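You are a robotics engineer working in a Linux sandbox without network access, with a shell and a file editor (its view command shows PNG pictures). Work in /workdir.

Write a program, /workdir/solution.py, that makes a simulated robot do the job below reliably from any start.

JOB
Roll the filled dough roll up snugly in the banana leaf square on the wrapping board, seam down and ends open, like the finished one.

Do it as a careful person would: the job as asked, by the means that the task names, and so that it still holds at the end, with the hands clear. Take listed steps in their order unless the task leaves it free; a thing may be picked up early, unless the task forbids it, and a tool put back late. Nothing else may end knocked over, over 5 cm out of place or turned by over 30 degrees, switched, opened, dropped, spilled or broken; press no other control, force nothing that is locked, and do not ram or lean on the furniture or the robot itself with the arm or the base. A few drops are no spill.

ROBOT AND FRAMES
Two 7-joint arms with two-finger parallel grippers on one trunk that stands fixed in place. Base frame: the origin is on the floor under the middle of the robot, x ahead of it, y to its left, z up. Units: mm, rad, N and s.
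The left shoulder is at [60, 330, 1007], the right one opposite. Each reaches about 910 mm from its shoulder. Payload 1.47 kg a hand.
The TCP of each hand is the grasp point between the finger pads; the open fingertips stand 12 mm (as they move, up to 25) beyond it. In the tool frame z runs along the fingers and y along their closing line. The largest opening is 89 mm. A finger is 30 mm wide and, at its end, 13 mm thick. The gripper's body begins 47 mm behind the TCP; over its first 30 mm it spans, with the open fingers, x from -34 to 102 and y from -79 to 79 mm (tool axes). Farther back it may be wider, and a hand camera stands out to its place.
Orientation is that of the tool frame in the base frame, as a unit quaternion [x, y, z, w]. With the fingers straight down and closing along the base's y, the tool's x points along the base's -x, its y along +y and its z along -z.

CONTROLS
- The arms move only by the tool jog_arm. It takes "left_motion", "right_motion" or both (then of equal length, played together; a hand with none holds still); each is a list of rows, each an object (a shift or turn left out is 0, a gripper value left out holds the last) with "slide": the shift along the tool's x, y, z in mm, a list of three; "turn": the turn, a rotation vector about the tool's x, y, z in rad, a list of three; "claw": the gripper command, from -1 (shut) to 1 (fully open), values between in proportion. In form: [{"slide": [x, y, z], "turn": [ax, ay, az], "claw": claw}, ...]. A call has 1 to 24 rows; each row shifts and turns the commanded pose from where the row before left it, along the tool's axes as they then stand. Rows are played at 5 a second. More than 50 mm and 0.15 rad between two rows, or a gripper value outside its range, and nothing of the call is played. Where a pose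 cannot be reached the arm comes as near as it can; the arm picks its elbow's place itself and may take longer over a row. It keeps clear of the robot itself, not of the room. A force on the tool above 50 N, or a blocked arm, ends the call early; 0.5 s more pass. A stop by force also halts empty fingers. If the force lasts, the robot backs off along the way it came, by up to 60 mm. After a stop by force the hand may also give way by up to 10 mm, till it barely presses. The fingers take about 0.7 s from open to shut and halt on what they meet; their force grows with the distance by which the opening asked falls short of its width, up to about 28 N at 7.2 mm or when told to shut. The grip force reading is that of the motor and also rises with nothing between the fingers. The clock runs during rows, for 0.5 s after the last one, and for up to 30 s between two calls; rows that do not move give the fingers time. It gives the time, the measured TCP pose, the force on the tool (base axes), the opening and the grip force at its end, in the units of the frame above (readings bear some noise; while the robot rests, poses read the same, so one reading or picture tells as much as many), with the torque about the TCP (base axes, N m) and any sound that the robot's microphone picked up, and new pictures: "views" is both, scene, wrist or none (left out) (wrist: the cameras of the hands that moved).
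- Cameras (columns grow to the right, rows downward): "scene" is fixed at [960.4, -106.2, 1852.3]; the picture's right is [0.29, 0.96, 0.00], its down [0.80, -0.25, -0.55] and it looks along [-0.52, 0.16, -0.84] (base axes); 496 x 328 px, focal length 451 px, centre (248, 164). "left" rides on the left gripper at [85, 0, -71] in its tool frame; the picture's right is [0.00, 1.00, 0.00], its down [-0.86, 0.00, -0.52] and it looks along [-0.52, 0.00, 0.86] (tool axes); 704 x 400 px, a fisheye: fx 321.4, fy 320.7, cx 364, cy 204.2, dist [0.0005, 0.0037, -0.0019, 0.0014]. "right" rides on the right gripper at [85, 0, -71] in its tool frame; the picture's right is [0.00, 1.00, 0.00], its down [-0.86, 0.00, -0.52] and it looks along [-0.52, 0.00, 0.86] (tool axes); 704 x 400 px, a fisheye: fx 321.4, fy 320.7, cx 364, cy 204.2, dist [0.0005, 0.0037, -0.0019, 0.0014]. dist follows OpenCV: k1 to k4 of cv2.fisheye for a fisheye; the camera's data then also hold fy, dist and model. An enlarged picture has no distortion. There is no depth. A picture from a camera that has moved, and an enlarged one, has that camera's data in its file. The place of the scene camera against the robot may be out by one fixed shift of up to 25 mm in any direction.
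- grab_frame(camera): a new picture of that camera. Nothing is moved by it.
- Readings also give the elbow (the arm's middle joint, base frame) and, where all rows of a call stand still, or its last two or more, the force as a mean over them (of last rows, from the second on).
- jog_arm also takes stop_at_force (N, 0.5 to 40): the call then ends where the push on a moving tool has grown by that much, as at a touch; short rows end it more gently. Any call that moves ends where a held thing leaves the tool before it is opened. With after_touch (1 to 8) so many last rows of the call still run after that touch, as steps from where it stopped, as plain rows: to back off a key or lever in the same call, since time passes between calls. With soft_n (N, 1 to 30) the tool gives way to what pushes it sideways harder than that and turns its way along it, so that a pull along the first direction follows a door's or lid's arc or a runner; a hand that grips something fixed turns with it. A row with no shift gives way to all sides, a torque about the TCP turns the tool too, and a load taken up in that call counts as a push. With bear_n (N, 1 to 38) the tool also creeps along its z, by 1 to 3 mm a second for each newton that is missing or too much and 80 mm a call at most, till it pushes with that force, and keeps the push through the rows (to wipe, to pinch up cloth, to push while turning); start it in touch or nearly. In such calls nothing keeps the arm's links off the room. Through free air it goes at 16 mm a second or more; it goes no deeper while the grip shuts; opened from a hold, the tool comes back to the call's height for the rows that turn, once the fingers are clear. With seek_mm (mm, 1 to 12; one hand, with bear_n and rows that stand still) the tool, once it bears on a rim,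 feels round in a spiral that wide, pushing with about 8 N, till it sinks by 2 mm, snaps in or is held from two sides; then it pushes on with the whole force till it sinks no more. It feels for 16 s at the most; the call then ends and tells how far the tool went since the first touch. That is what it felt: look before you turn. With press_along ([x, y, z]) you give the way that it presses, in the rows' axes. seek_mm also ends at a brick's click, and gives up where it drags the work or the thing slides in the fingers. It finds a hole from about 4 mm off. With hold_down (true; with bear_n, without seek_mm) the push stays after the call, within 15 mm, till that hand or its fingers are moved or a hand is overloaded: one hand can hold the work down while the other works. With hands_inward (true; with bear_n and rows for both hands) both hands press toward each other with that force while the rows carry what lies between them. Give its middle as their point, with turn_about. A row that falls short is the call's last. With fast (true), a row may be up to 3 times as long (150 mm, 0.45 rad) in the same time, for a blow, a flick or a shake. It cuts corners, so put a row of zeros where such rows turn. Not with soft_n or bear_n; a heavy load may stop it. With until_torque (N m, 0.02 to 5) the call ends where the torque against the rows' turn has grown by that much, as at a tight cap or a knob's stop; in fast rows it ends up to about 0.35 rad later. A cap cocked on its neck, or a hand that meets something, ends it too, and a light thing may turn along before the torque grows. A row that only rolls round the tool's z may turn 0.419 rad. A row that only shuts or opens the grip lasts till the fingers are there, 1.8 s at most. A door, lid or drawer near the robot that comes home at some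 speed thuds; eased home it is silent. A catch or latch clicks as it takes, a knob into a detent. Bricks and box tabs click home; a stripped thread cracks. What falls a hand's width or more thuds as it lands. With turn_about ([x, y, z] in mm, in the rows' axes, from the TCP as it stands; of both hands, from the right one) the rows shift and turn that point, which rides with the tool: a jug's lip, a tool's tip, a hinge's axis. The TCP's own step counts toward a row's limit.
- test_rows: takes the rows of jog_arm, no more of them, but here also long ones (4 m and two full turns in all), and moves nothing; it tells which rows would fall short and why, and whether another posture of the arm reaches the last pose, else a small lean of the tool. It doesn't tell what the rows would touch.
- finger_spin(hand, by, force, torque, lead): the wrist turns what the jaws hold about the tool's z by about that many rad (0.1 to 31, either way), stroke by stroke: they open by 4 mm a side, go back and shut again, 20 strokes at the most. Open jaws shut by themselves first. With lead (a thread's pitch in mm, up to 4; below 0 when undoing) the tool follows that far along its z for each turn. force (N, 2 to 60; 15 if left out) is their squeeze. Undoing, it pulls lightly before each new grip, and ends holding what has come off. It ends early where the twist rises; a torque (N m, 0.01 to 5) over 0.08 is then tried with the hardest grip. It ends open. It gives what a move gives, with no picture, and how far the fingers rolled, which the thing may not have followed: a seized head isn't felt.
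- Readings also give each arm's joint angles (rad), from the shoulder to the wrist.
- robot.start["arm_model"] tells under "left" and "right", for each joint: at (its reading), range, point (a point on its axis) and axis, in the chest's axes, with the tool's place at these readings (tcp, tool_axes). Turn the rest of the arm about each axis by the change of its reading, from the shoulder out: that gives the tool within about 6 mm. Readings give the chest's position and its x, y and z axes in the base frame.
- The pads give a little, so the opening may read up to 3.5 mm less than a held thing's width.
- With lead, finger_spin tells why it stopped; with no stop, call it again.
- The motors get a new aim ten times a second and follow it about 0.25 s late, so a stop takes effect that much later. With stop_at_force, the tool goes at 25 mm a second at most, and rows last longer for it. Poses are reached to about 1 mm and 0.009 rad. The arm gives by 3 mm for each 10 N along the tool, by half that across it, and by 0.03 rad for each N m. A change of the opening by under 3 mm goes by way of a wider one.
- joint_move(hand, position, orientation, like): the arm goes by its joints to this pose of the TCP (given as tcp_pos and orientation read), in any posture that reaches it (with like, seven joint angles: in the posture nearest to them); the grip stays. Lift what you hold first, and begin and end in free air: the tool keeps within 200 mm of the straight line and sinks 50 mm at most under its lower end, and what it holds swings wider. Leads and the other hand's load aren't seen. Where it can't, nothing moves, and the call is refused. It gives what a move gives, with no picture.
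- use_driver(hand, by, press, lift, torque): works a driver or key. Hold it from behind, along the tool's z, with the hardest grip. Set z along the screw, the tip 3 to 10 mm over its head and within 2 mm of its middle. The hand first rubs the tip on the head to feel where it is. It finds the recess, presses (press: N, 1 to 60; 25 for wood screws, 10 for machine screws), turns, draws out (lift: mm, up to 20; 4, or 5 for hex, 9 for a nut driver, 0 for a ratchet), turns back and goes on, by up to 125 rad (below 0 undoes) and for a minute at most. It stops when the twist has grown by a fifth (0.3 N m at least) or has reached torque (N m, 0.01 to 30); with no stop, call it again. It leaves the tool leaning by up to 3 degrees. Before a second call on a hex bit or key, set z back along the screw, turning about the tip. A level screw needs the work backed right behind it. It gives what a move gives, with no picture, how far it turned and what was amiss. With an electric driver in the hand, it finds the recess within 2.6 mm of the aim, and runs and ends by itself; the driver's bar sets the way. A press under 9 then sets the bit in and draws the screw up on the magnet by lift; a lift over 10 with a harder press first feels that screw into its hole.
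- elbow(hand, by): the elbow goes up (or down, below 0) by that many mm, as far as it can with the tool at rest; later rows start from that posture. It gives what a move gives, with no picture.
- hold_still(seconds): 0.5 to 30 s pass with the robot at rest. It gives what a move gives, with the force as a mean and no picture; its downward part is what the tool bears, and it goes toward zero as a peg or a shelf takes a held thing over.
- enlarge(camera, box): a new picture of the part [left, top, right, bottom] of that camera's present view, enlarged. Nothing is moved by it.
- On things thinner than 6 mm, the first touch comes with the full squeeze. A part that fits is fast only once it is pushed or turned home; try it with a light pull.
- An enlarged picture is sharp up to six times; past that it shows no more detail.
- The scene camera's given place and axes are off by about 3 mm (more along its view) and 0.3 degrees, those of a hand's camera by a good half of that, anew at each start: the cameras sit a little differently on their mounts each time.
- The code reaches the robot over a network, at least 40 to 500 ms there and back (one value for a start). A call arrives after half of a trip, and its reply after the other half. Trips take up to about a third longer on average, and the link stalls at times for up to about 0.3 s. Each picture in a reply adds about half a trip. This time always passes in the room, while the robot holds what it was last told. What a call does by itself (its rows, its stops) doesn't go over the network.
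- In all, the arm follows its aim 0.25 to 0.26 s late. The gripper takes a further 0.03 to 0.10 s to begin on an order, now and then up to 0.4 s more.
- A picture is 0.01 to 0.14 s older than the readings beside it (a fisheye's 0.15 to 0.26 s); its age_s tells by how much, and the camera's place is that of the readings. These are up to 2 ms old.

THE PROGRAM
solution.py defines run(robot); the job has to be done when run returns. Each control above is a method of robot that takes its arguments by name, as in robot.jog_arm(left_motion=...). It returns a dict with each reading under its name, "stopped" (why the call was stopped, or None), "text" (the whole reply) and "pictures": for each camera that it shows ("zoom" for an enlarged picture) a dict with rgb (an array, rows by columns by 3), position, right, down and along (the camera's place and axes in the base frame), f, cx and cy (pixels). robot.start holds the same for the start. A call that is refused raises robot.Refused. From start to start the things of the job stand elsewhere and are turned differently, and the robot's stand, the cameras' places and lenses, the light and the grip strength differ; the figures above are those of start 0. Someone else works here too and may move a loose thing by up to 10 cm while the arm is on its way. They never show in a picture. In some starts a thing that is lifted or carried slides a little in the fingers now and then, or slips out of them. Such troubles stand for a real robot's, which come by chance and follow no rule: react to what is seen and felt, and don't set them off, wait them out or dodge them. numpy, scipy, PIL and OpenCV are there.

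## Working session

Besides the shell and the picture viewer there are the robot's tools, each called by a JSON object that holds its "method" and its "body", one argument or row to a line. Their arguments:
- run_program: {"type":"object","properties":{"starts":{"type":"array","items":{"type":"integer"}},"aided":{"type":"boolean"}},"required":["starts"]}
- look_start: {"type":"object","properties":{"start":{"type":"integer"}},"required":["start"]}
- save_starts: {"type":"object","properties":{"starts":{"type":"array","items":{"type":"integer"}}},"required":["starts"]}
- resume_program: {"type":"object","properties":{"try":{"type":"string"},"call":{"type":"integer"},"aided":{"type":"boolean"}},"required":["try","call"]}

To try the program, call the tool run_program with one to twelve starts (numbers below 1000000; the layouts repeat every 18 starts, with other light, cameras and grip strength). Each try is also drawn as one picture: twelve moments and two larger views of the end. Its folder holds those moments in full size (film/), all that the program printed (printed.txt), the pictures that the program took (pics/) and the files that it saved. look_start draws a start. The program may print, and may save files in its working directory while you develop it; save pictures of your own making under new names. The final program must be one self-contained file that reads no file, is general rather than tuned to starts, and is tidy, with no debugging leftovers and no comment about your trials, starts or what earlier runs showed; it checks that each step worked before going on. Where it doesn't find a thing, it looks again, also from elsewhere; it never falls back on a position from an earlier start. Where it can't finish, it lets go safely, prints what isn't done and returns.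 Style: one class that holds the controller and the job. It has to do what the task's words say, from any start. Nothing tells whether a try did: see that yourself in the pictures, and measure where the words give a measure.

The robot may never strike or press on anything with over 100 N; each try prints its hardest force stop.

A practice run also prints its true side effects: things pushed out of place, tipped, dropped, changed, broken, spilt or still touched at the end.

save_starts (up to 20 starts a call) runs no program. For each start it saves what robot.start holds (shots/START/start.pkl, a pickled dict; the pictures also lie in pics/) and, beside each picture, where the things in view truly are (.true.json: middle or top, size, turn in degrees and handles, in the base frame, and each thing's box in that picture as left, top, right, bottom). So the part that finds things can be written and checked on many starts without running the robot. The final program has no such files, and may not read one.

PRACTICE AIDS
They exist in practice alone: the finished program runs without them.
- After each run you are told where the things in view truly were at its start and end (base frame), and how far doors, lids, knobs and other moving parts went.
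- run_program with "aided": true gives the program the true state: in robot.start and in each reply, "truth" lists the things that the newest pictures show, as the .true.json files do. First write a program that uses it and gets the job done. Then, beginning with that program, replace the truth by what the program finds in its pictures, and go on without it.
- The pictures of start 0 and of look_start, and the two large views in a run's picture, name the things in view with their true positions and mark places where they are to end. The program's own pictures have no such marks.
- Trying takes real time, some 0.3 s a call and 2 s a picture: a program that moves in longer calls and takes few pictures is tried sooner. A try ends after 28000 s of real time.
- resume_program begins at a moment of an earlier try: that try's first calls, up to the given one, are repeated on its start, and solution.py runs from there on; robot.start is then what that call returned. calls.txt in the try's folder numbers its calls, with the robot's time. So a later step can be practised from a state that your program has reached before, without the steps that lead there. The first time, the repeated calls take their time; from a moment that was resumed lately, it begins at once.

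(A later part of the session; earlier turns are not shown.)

View /workdir/m.png

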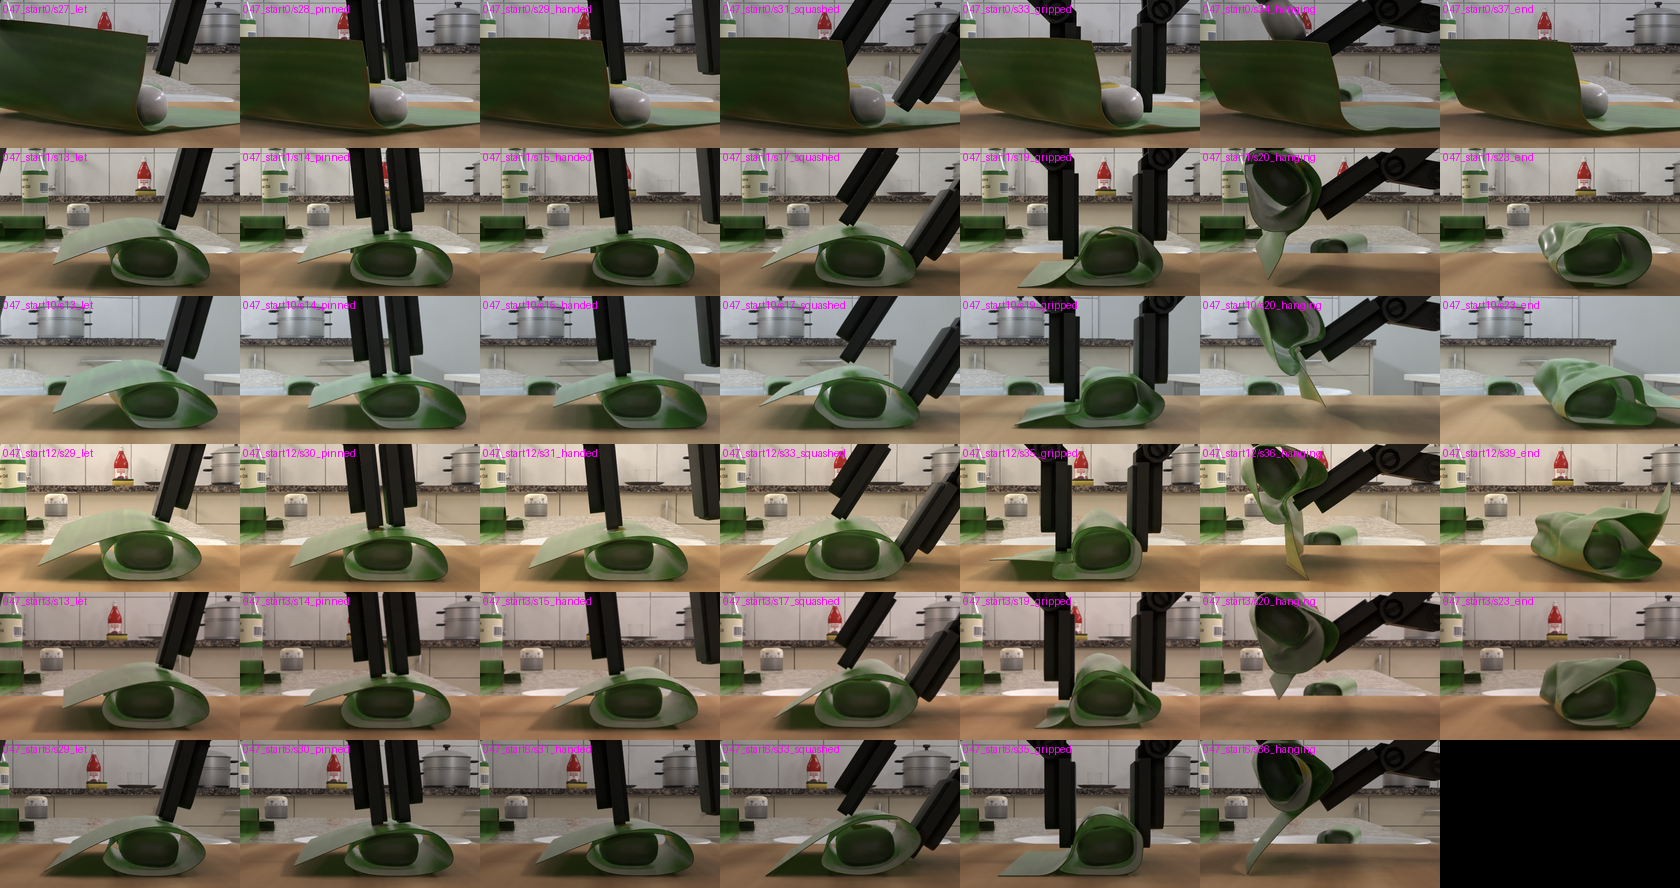

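```bash
cd /workdir && cat src/a_head.py src/b_motion.py
```

```text
"""Rolls the filled dough roll up in the banana leaf square, seam down and ends open.

The work is described in the board's frame: u runs from the board's near edge away from
the robot, v along that edge to the left, z up from the board's top.

1. The dough is laid across the leaf, and the leaf is slid till it overhangs the near edge.
2. The short flap is scooped up and held against the dough, and both are turned half round.
3. The short flap is laid over the dough; the left hand keeps it down.
4. The long flap is scooped up, rolled over the short one and drawn tight.
5. The roll is lifted a little and set down on the free end, which its weight then holds.
"""
import cv2
import numpy as np
from scipy import ndimage, optimize
from scipy.spatial.transform import Rotation

UP = np.array([0.0, 0.0, 1.0])
COUNTER_Z = 800.0
BOARD_Z = 818.0
BOARD_SIZE = (190.0, 260.0)
LEAF_SIZE = (150.0, 115.0)
DOUGH_SIZE = (26.0, 72.0, 17.0)
SHORT_FLAP = 56.0      # leaf between its near edge and the middle of the dough
OVERHANG = 20.0        # leaf beyond the board's edge, for a finger to get under
ASIDE = -8.0           # the right hand works this far off the middle, to leave the left room
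NEAR, MIDDLE, FAR = -1, 0, 1
LEFT_REST = np.array([330.0, 520.0, 1150.0])
LEFT_WAYS = ((130, 100), (170, 140), (220, 200), (280, 160), (150, 220))
WRIST_OVER = (1.0, -0.3, 0.0, 2.9, 1.6, -0.9, 0.9)
LEFT_POSTURE = (0.2, 0.2, 0.25, 2.5, -0.5, -0.7, -1.4)


class Setback(Exception):
    """A step did not come out as it should."""


def unit(vector):
    return np.asarray(vector, float) / np.linalg.norm(vector)


def heading(angle):
    return np.array([np.cos(angle), np.sin(angle), 0.0])


def wrap(angle, period=2 * np.pi):
    return (angle + period / 2) % period - period / 2


def tool_axes(along, closing):
    """Orientation with the fingers pointing `along` and closing on the line `closing`."""
    z = unit(along)
    y = unit(closing - z * (closing @ z))
    return np.column_stack([np.cross(y, z), y, z])


def tip_reach(width):
    """How far the fingertips stand beyond the TCP at this opening."""
    return np.sqrt(55.0 ** 2 - (width / 2 - 9.0) ** 2) - 29.0


class LeafRoller:
    def __init__(self, robot):
        self.robot = robot
        self.last = robot.start
        self.rest_axes = self.pose("left")[1]
        self.spin = np.pi / 2          # heading of the right hand's closing line, unwrapped
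        self.origin = None             # the board's frame
        self.yaw = None
        self.turned = False            # right hand half a turn round, camera on its right
        self.left_at_work = False


    # ------------------------------------------------------------------ moving

    def pose(self, hand):
        return (np.array(self.last[hand + "_tcp_pos"], float),
                Rotation.from_quat(self.last[hand + "_orientation"]).as_matrix())

    def rows(self, hand, path, step, turn):
        """The rows that lead from the measured pose through (position, axes, opening) poses."""
        position, axes = self.pose(hand)
        rows = []
        for goal, goal_axes, width in path:
            twist = Rotation.from_matrix(axes.T @ goal_axes).as_rotvec()
            count = int(max(1, np.ceil(np.linalg.norm(goal - position) / step),
                            np.ceil(np.linalg.norm(twist) / turn)))
            for _ in range(count):
                row = {"slide": (axes.T @ (goal - position) / count).tolist(),
                       "turn": (twist / count).tolist()}
                if width is not None:
                    row["claw"] = float(np.clip(width / 44.5 - 1, -1, 1))
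                rows.append(row)
                axes = axes @ Rotation.from_rotvec(twist / count).as_matrix()
            position, axes = goal, goal_axes
        return rows

    def can_reach(self, hand, path):
        reply = self.robot.test_rows(**{hand + "_motion": self.rows(hand, path, 1000.0, 3.0)})
        return "would fall short" not in reply["text"]

    def move(self, hand, path, step=40.0, turn=0.14, wait=1, **options):
        """Goes through the poses; gives the reason of a stop, if there was one."""
        rows = self.rows(hand, path, step, turn) + [{"slide": [0, 0, 0]}] * wait
        for first in range(0, len(rows), 24):
            self.last = self.robot.jog_arm(**{hand + "_motion": rows[first:first + 24]}, **options)
            if self.last["stopped"]:
                return self.last["stopped"]
        if np.linalg.norm(self.pose(hand)[0] - path[-1][0]) > 12:
            return "out of reach"
        return None

    def go(self, hand, path, settle=False, **options):
        """Like move, for a path that has to be played to its end."""
        stopped = self.move(hand, path, **options)
        if stopped == "out of reach" or settle and not stopped:
            stopped = self.move(hand, path[-1:])
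        if stopped:
            raise Setback("the %s hand was stopped: %s" % (hand, stopped))

    def swing(self, hand, goals, posture):
        """Changes the arm's posture, going by its joints to the first goal it finds a way to."""
        for position, axes, _ in goals:
            try:
                self.last = self.robot.joint_move(
                    hand=hand, position=position.tolist(), like=list(posture),
                    orientation=Rotation.from_matrix(axes).as_quat().tolist())
            except self.robot.Refused:
                continue
            if self.last["stopped"]:
                raise Setback("the %s arm was stopped: %s" % (hand, self.last["stopped"]))
            return
        raise Setback("the %s arm found no way" % hand)

    def upright(self, tips, spin, width):
        """Right-hand path to fingers straight down, closing along the heading `spin`.

        The wrist can't turn round and round, so the way from the last heading is spelled out.
        """
        start = self.pose("right")[0]
        goal = tips + UP * tip_reach(width)
        count = int(abs(spin - self.spin) / 1.2) + 1
        path = [(start + (goal - start) * share,
                 tool_axes(-UP, heading(self.spin + (spin - self.spin) * share)), width)
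                for share in np.linspace(0, 1, count + 1)[1:]]
        self.spin = spin
        return path

    # ------------------------------------------------------------------ the board's frame

    def direction(self, u, v, z):
        return u * heading(self.yaw) + v * heading(self.yaw + np.pi / 2) + z * UP

    def point(self, u, v, z):
        return self.origin + self.direction(u, v, z)

    def local(self, point):
        offset = np.asarray(point, float) - self.origin
        return np.array([offset @ heading(self.yaw), offset @ heading(self.yaw + np.pi / 2),
                         offset[2]])

    def finger(self, side, u, z, lean, width, v=0.0):
        """Right-hand pose with the inner tip edge of one finger (or their middle) at u, v, z.

        The fingers close along u; a positive lean tilts the hand toward the robot, in degrees.
        """
        lean = np.radians(lean)
        along = self.direction(np.sin(lean), 0, -np.cos(lean))
        across = self.direction(np.cos(lean), 0, np.sin(lean))
        position = self.point(u, v, z) - side * across * width / 2 - along * tip_reach(width)
        return position, tool_axes(along, -across if self.turned else across), width

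    def stroke(self, side, points, v=0.0, pace=3.0):
        """Poses that lead a fingertip slowly through (u, z, lean, opening) points."""
        points = np.array(points, float)
        path = []
        for start, goal in zip(points, points[1:]):
            du, dz, dlean, dwidth = np.abs(goal - start)
            count = int(np.ceil(max(np.hypot(du, dz), dlean / 1.5, dwidth / 2, 0.1) / pace))
            path += [self.finger(side, *(start + (goal - start) * (i + 1) / count), v=v)
                     for i in range(count)]
        return path

    def trace(self, side, points, v=0.0, pace=3.0):
        """Plays a stroke piece by piece, each from the measured pose, so errors don't add up."""
        for piece in zip(points, points[1:]):
            self.go("right", self.stroke(side, piece, v, pace), wait=0)

    def left_finger(self, u, v, z):
        """Left-hand pose, shut and reaching in from the left, its lower tip edge at u, v, z."""
        slant = np.radians(60)
        along = self.direction(0, -np.sin(slant), -np.cos(slant))
        across = self.direction(0, -np.cos(slant), np.sin(slant))
        return self.point(u, v, z) + 7 * across - along * tip_reach(0), tool_axes(along, -across), 0
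```

```bash
cd /workdir && cat src/d_job.py src/x_aided.py; cat tg.py; ls; ls runs | tail -20
```

```text
    # ------------------------------------------------------------------ laying out

    def holding(self, asked):
        return (self.last["right_grip_width"] > asked + 1.0
                and self.last["right_gripper_force"] > 2.5)

    def carry(self, path, asked, **options):
        """Moves with something in the right hand; tells whether it is still there."""
        for goal in path:
            for _ in range(3):
                stopped = self.move("right", [goal], **options)
                if not self.holding(asked):
                    return False
                if not stopped:
                    break
            else:
                raise Setback("the right hand was stopped: %s" % stopped)
        return True

    def nearest_spin(self, angle):
        """Of the two headings of a closing line, the one that suits the right wrist."""
        middle = self.yaw - np.radians(50)
        return middle + wrap(angle - middle, np.pi)

    def pick_dough(self):
        centre, angle = self.locate_dough()
        spin = self.nearest_spin(angle)
        self.go("right", self.upright(centre + UP * 16, spin, 44), step=20, settle=True)
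        self.go("right", self.upright(centre - UP * 3, spin, 44), step=5)
        self.go("right", self.upright(centre - UP * 3, spin, 30)
                + self.upright(centre - UP * 3, spin, 22), wait=2)
        lifted = np.array([centre[0], centre[1], BOARD_Z + 40])
        return self.holding(22) and self.carry(self.upright(lifted, spin, 22), 22, step=15)

    def lay_dough(self):
        """Brings the dough to its place on the leaf; tells whether it got there in the hand."""
        for _ in range(3):
            edge, angle = self.leaf
            place = edge + SHORT_FLAP * heading(angle)
            if not self.carry(self.upright(place + UP * 40, angle, 22), 22, step=25):
                return False
            self.look_at_leaf()
            if np.linalg.norm(self.leaf[0] - edge) < 10:
                break
        edge, angle = self.leaf
        place = edge + SHORT_FLAP * heading(angle)
        if not self.carry(self.upright(place + UP * 16, angle, 22), 22, step=10):
            return False
        self.move("right", self.upright(place + UP * 5.5, angle, 22), step=3, wait=1)
        self.go("right", self.upright(place + UP * 5.5, angle, 36), wait=2)
        self.go("right", self.upright(place + UP * 45, angle, 36), step=15)
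        return True

    def slide_leaf(self, edge_u):
        """Two fingertips draw the leaf square to the board, with its near edge at edge_u."""
        edge, angle = self.leaf
        reach = SHORT_FLAP + 40
        start = edge + reach * heading(angle)
        goal = self.point(reach + edge_u, np.clip(self.local(edge)[1], -15, 15), 0)
        self.go("right", self.upright(start + UP * 45, angle - np.pi / 2, 60), step=30)
        self.go("right", self.upright(start + UP * 6, self.spin, 60), step=15, settle=True)
        if not self.move("right", self.upright(start - UP * 5, self.spin, 60), step=1,
                         stop_at_force=2):
            raise Setback("the fingertips did not find the board")
        goal[2] = self.pose("right")[0][2] - tip_reach(60)
        self.go("right", self.upright(goal, self.yaw - np.pi / 2, 60), step=4, turn=0.05, wait=1,
                bear_n=2.5)
        self.go("right", self.upright(goal + UP * 45, self.spin, 60), step=10)

    def lay_out(self):
        """Ends with the dough across the overhanging leaf; gives the dough's u."""
        for _ in range(12):
            dough = self.survey()
            edge, angle = self.leaf
            if dough is not None:
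                offset = dough[0] - edge
                flap, aside = offset @ heading(angle), offset @ heading(angle + np.pi / 2)
                skew = np.degrees(wrap(dough[1] - angle, np.pi))
            overhangs = self.local(edge)[0] < -5
            slack = 1.5 if overhangs else 0.0
            if (dough is None or abs(flap - SHORT_FLAP) > 1.5 + slack or abs(aside) > 4 + slack
                    or abs(skew) > 3 + slack):
                if overhangs:
                    self.slide_leaf(20)      # without the dough's weight it would slip off
                elif not (self.pick_dough() and self.lay_dough()):
                    print("The dough is not in the hand; looking for it again.")
                    position, axes = self.pose("right")
                    self.go("right", [(position + UP * 50, axes, 44)], step=20)
            elif (abs(self.local(edge)[0] + OVERHANG) > 3 or abs(self.local(edge)[1]) > 30
                  or abs(angle - self.yaw) > np.radians(1.5)):
                self.slide_leaf(-OVERHANG)
            else:
                self.origin = self.point(0, self.local(dough[0])[1], 0)
                return self.local(dough[0])[0]
        raise Setback("the dough and the leaf could not be laid out")

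    # ------------------------------------------------------------------ rolling

    def scoop(self, width):
        """Puts the near finger under the overhanging flap and lifts it over the board's edge."""
        self.go("right", [self.finger(NEAR, -35, 60, 40, width),
                          self.finger(NEAR, -33, 10, 55, width)], step=20)
        self.go("right", [self.finger(NEAR, -31, -8.5, 55, width)], step=6, settle=True)
        self.trace(NEAR, [(-31, -8.5, 55, width), (-6, -8.5, 55, width), (-4, 7, 55, width)])

    def half_turn(self, u, z, width):
        """Path that turns the right hand round on the spot, one way or back."""
        self.turned = not self.turned
        return self.upright(self.point(u, 0, z), self.yaw - np.pi * self.turned, width)

    def raise_short_flap(self, c):
        """Holds the short flap against the dough and turns both; gives the dough's new u."""
        self.scoop(70)
        self.trace(NEAR, [(-4, 7, 55, 70), (c - 21, 9, 55, 70), (c - 17, 6.5, 30, 60),
                          (c - 15, 5, 0, 45), (c - 13.5, 5, 0, 27), (c - 11, 5, 0, 22.5)])
        if not self.holding(22):
            raise Setback("the fingers missed the dough")
        self.note("clamped")
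        goal = LEAF_SIZE[0] - SHORT_FLAP - OVERHANG
        held = (self.carry([self.finger(MIDDLE, c, 7, 0, 22),
                            self.finger(MIDDLE, goal - 20, 7, 0, 22)], 22, step=8)
                and self.carry(self.half_turn(goal - 20, 7, 22), 22)
                and self.carry([self.finger(MIDDLE, goal, 7, 0, 22)], 22, step=6))
        if not held:
            raise Setback("the dough slipped from the fingers")
        self.move("right", [self.finger(MIDDLE, goal, 5, 0, 22)])
        self.note("turned")
        return goal

    def fold_short_flap(self, c):
        """Lays the short flap over the dough and leaves the left hand keeping it there."""
        self.go("right", self.stroke(FAR, [(c + 11, 5, 0, 22), (c + 15, 5, 0, 40),
                                           (c + 17, 6, 0, 70)]))
        self.note("opened")
        c = self.dough_u()
        self.go("right", self.stroke(FAR, [(c + 18, 6, 0, 70), (c + 19, 17, 0, 70)])
                + [self.finger(FAR, c + 19, 18, 0, 70, ASIDE / 2)])
        self.trace(FAR, [(c + 19, 19, 0, 70), (c + 13, 24, 0, 70), (c + 3, 23, 0, 70),
                         (c - 5, 20.5, 0, 70)], ASIDE)
        self.bring_left(c + 10)
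        self.go("left", [self.left_finger(c + 10, 19, 42)], step=15, settle=True)
        self.go("left", [self.left_finger(c + 10, 19, 19.5)], step=4)
        self.go("right", [self.finger(FAR, c - 4, 60, 0, 70, ASIDE)], step=10)
        self.note("kept")
        return c

    def roll_long_flap(self, c):
        """Rolls the long flap over the short one, while the left hand gives way to it."""
        self.go("right", [self.finger(NEAR, -35, 90, 10, 80)])
        if not self.can_reach("right", [self.finger(NEAR, -33, 10, 55, 80),
                                        self.finger(NEAR, -31, -8.5, 55, 80)]):
            self.swing("right", [self.finger(NEAR, -35, 90, 40, 80)], WRIST_OVER)
        self.scoop(80)
        self.trace(NEAR, [(-4, 7, 55, 80), (c - 48, 9, 55, 80), (c - 38, 19, 45, 80),
                          (c - 26, 27, 30, 80), (c - 16, 26, 20, 80), (c - 11, 21, 20, 80)])
        self.note("over")
        self.go("left", [self.left_finger(c + 12, 40, 19.5)], step=5, wait=0)
        self.trace(NEAR, [(c - 11, 21, 20, 80), (c - 5, 21, 15, 80)])
        self.note("on")
        self.go("left", [self.left_finger(c + 16, 62, 24), self.left_finger(c + 25, 95, 50)],
                step=8)
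        self.rest_left()
        self.note("let")

    def grip_roll(self, c):
        """The far finger takes the flap over and draws it tight; the roll ends in the jaws."""
        self.trace(NEAR, [(c - 5, 21, 15, 80), (c - 4, 23, 30, 50), (c - 4, 23, 30, 3),
                          (c - 4, 21, 0, 3)])
        self.trace(FAR, [(c - 1, 21, 0, 3), (c - 1, 22, -6, 3)])
        self.move("right", [self.finger(FAR, c - 1, 14, -6, 3)], step=0.6, wait=0, stop_at_force=1.2)
        self.note("pinned")
        z = self.local(self.pose("right")[0])[2] - tip_reach(3)
        self.trace(FAR, [(c - 1, z, -6, 3), (c - 1, z, -6, 36)])
        self.note("handed")
        self.trace(FAR, [(c - 1, z, -6, 36), (c + 2, 21, 0, 38), (c + 3, 21, 22, 38)])
        self.note("low")
        self.trace(NEAR, [(c - 32.2, 6.8, 22, 38), (c - 14.5, 6.5, 33, 27)], pace=2.0)
        self.note("squashed")
        self.trace(NEAR, [(c - 14.5, 6.5, 33, 27), (c - 14, 6.5, 27, 30), (c - 14, 6.5, 18, 33),
                          (c - 14, 6.5, 9, 32), (c - 14, 6.5, 0, 31)], pace=2.0)
        self.note("round")
        self.trace(NEAR, [(c - 14, 6.5, 0, 31), (c - 11.5, 6.5, 0, 23)], pace=2.0)
        if not self.holding(23):
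            raise Setback("the fingers missed the roll")
        self.note("gripped")

    def set_on_seam(self, c):
        """Lifts the roll till its free end hangs, and lays it down on that end."""
        held = (self.carry([self.finger(MIDDLE, c + 1, 20, 0, 23),
                            self.finger(MIDDLE, c + 15, 42, 0, 23)], 23, step=6)
                and self.carry(self.half_turn(c + 15, 42, 23), 23)
                and self.carry([self.finger(NEAR, c + 25, 32, 55, 23)], 23, step=6, turn=0.1))
        if not held:
            raise Setback("the roll slipped from the fingers")
        self.note("hanging")
        self.trace(NEAR, [(c + 25, 32, 55, 23), (c + 25, 20, 55, 23), (c + 15, 13, 45, 23)])
        self.note("trailing")
        self.trace(NEAR, [(c + 15, 13, 45, 23), (c + 5, 10, 20, 23),
            (c - 2, 9, 0, 23), (c - 10, 8.5, 0, 23), (c - 12, 7, 0, 23)])
        self.note("down")
        self.go("right", [self.finger(MIDDLE, c, 7, 0, 30), self.finger(MIDDLE, c, 7, 0, 46)],
                wait=3)
        self.go("right", [self.finger(MIDDLE, c, 70, 0, 46)], step=8)
        self.note("end")

    def bring_left(self, u):
        self.go("left", [self.pose("left") + (0,)])
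        self.swing("left", [self.left_finger(u, v, z) for v, z in LEFT_WAYS], LEFT_POSTURE)
        self.go("left", [self.left_finger(u, 130, 100)], step=25, wait=0)
        self.left_at_work = True

    def rest_left(self):
        if self.left_at_work:
            u = self.local(self.pose("left")[0])[0]
            self.go("left", [self.left_finger(u, 130, 100)], step=20)
            self.swing("left", [(LEFT_REST, self.rest_axes, 0)], self.rest_posture)
            self.left_at_work = False

    def work(self):
        self.go("left", [(LEFT_REST, self.rest_axes, None)])
        self.rest_posture = self.last["left_joint angles"]
        self.find_board()
        c = self.lay_out()
        c = self.raise_short_flap(c)
        c = self.fold_short_flap(c)
        self.roll_long_flap(c)
        self.grip_roll(c)
        self.set_on_seam(c)
import pickle
from PIL import Image
class Dev(LeafRoller):
    k=0; side=False; quiet=('clamped','turned','over','on','trailing','round','low')
    def truth(self,cam='right',tag=None):
        r=self.robot.grab_frame(camera=cam); T={t['name']:t for t in r.get('truth') or []}
        self.pic=r['pictures'][cam]; self.T=T
        if tag:
            pickle.dump(dict(pic=self.pic,truth=T,origin=self.origin,yaw=self.yaw,tcp=self.pose('right'),w=self.last['right_grip_width']),open('k%02d_%s.pkl'%(self.k,tag),'wb')); self.k+=1
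        return T
    def holding(self,asked):
        h=super().holding(asked)
        if not h or self.last['stopped']: print('   hold?',h,asked,self.last['right_grip_width'],self.last['right_gripper_force'],self.last['stopped'],'t',self.last['clock'])
        return h
    def move(self,hand,path,**k):
        r=super().move(hand,path,**k)
        if r=='out of reach': print('   REACH',hand,(self.pose(hand)[0]-path[-1][0]).round(),self.last[hand+'_joint angles'],self.last['text'][:300])
        return r
    def dough_u(self):
        if 'filled dough roll' in self.T: self.c=self.local(self.T['filled dough roll']['centre'])[0]
        return self.c
    def setboard(self,b):
        a=wrap(np.radians(b['yaw'])+np.pi/2-0.4,np.pi)+0.4; self.yaw=a; self.origin=np.array([*b['centre'][:2],818.])-95*heading(a)
    def setleaf(self,t):
        c=np.array(t['corners'],float); e=max([c[1]-c[0]+c[2]-c[3],c[2]-c[1]+c[3]-c[0]],key=np.linalg.norm); a=self.yaw+wrap(np.arctan2(e[1],e[0])-self.yaw,np.pi)
        m=c.mean(0); m[2]=818; self.leaf=(m-75*heading(a),a)
    def find_board(self):
        T={t['name']:t for t in self.robot.start['truth']}; self.T0=T
        c=np.array(T['banana leaf square']['corners'],float); e=max([c[1]-c[0],c[2]-c[1]],key=np.linalg.norm); self.yaw=wrap(np.arctan2(e[1],e[0])-0.4,np.pi)+0.4
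        self.setleaf(T['banana leaf square']); self.dough=np.array(T['filled dough roll']['centre'])
    def look_at_leaf(self):
        self.setleaf(self.truth(tag='carry')['banana leaf square'])
    def survey(self):
        edge,a=self.leaf
        self.turned=False
        self.go('right',self.upright(edge+60*heading(a)+UP*100,self.yaw,89),wait=2)
        T=self.truth(tag='survey'); self.setboard(T['wrapping board']); self.setleaf(T['banana leaf square'])
        d=T.get('filled dough roll')
        if d: self.dough=np.array(d['centre'])
        if d and d['centre'][2]>822:
            print('survey leaf',self.local(self.leaf[0]).round(1),round(np.degrees(self.leaf[1]-self.yaw),1),'dough',self.local(d['centre']).round(1),round(np.degrees(wrap(np.radians(d['yaw']+90)-self.yaw,np.pi))))
            return np.array(d['centre']),np.radians(d['yaw']+90)
    def locate_dough(self):
        spin=self.spin
        for i in range(2):
            self.go('right',self.upright(np.array([*self.dough[:2],818+70.]),spin,70),wait=2)
            d=self.truth(tag='dough')['filled dough roll']; self.dough=np.array(d['centre']); spin=self.nearest_spin(np.radians(d['yaw']+90))
        return self.dough,np.radians(d['yaw']+90)
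    def note(self,tag):
        T=self.truth(tag=tag); t=T.get('banana leaf square'); d=T.get('filled dough roll'); s='%-8s t%3d '%(tag,self.last['clock'])
        if t: s+=' '.join('(%.0f %.0f %.0f)'%tuple(p) for p in sorted([self.local(c) for c in t['corners']],key=lambda p:(p[1]>0,p[0])))+' top %d'%(t['top_z']-818)
        if d: s+=' | D %s y%d t%d'%(self.local(d['centre']).round(1),np.degrees(wrap(np.radians(d['yaw']+90)-self.yaw,np.pi)).round(),d['tilt'])
        B=np.column_stack([heading(self.yaw),heading(self.yaw+np.pi/2),UP])
        if tag in self.quiet: s=None
        if s: print(s,'| tip',(self.local(self.pose('right')[0]+self.pose('right')[1][:,2]*tip_reach(self.last['right_grip_width'])+(self.pose('right')[1][:,1]*(1 if self.turned else -1))*self.last['right_grip_width']/2)).round(1),'w',self.last['right_grip_width'],'Fz',self.last['right_ft_force'][2],self.last['left_ft_force'][2],flush=True)
        if self.side: self.snap(tag)
    def rest_left(self):
        u=self.local(self.pose('left')[0])[0]
        self.go("left", [self.left_finger(u, 130, 100)], step=20)
        R=tool_axes(self.direction(0,-np.cos(.6),-np.sin(.6)),self.direction(1,0,0)); p=self.point(85,290,30)-R@np.array([85,0,-71.])
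        try:
            self.swing('left',[(p+UP*100,R,0)],(0.134,-0.492,0.185,2.883,-1.185,-0.487,-2.215)); self.go('left',[(p,R,89)],step=25,wait=3); self.side=True
            self.eye=self.robot.grab_frame(camera='left')['pictures']['left']
        except Exception as e: print('no side view',e)
    def snap(self,tag,u=85,z=22,rad=55):
        cam=self.eye; d=self.point(u,0,z)-cam['position']; x,y,zz=d@cam['right'],d@cam['down'],d@cam['along']; r=np.hypot(x,y)+1e-9; t=np.arctan2(r,zz)
        px,py=cam['cx']+cam['f']*t*x/r,cam['cy']+cam['f']*t*y/r; R=rad*cam['f']/np.linalg.norm(d)
        pic=self.robot.enlarge(camera='left',box=[int(px-R),int(py-.7*R),int(px+R),int(py+.7*R)])['pictures']['zoom']
        Image.fromarray(np.ascontiguousarray(pic['rgb'][::-1,::-1])).save('s%02d_%s.png'%(self.k,tag))
def run(robot):
    d=Dev(robot)
    try: d.work()
    except Setback as e: print('SETBACK',e); d.note('fail')
import glob,sys
from PIL import Image,ImageDraw
runs=sorted(glob.glob('/workdir/runs/'+sys.argv[1])) if ',' not in sys.argv[1] else sum([sorted(glob.glob('/workdir/runs/'+p)) for p in sys.argv[1].split(',')],[])
tags=sys.argv[2].split(','); w=min(400,1680//len(tags)); h=int(w*.62); runs=[r for r in runs if glob.glob(r+'/s[0-9]*.png')]
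M=Image.new('RGB',(w*len(tags),h*len(runs)))
for y,r in enumerate(runs):
    for x,t in enumerate(tags):
        f=sorted(glob.glob('%s/s*_%s.png'%(r,t)))
        if not f: continue
        i=Image.open(f[-1]).convert('RGB'); i=i.crop((0,int(i.height*.18),i.width,int(i.height*.8))).resize((w,h),Image.LANCZOS); ImageDraw.Draw(i).text((3,3),f[-1].split('runs/')[1][:-4],fill=(255,0,255)); M.paste(i,(x*w,y*h))
M.save('/workdir/m.png')
__pycache__
all_scene.png
build.sh
e1.py
e10.py
e11.py
e12.py
e13.py
e14.py
e15.py
e16.py
e17.py
e18.py
e19.py
e2.py
e20.py
e21.py
e22.py
e23.py
e3.py
e4.py
e5.py
e6.py
e7.py
e8.py
e9.py
exp.sh
kin.py
km.py
lib.py
m.png
m1.png
mont.py
ov.py
pics
post.py
reach.py
runs
shots
sm.py
sm2.py
solution.py
src
start0
strip.py
t1.py
tg.py
xp
045_start10
045_start13
045_start17
045_start3
045_start6
046_start0
046_start1
046_start10
046_start12
046_start17
046_start3
046_start6
046_start7
047_start0
047_start1
047_start10
047_start12
047_start3
047_start6
047_start7
```

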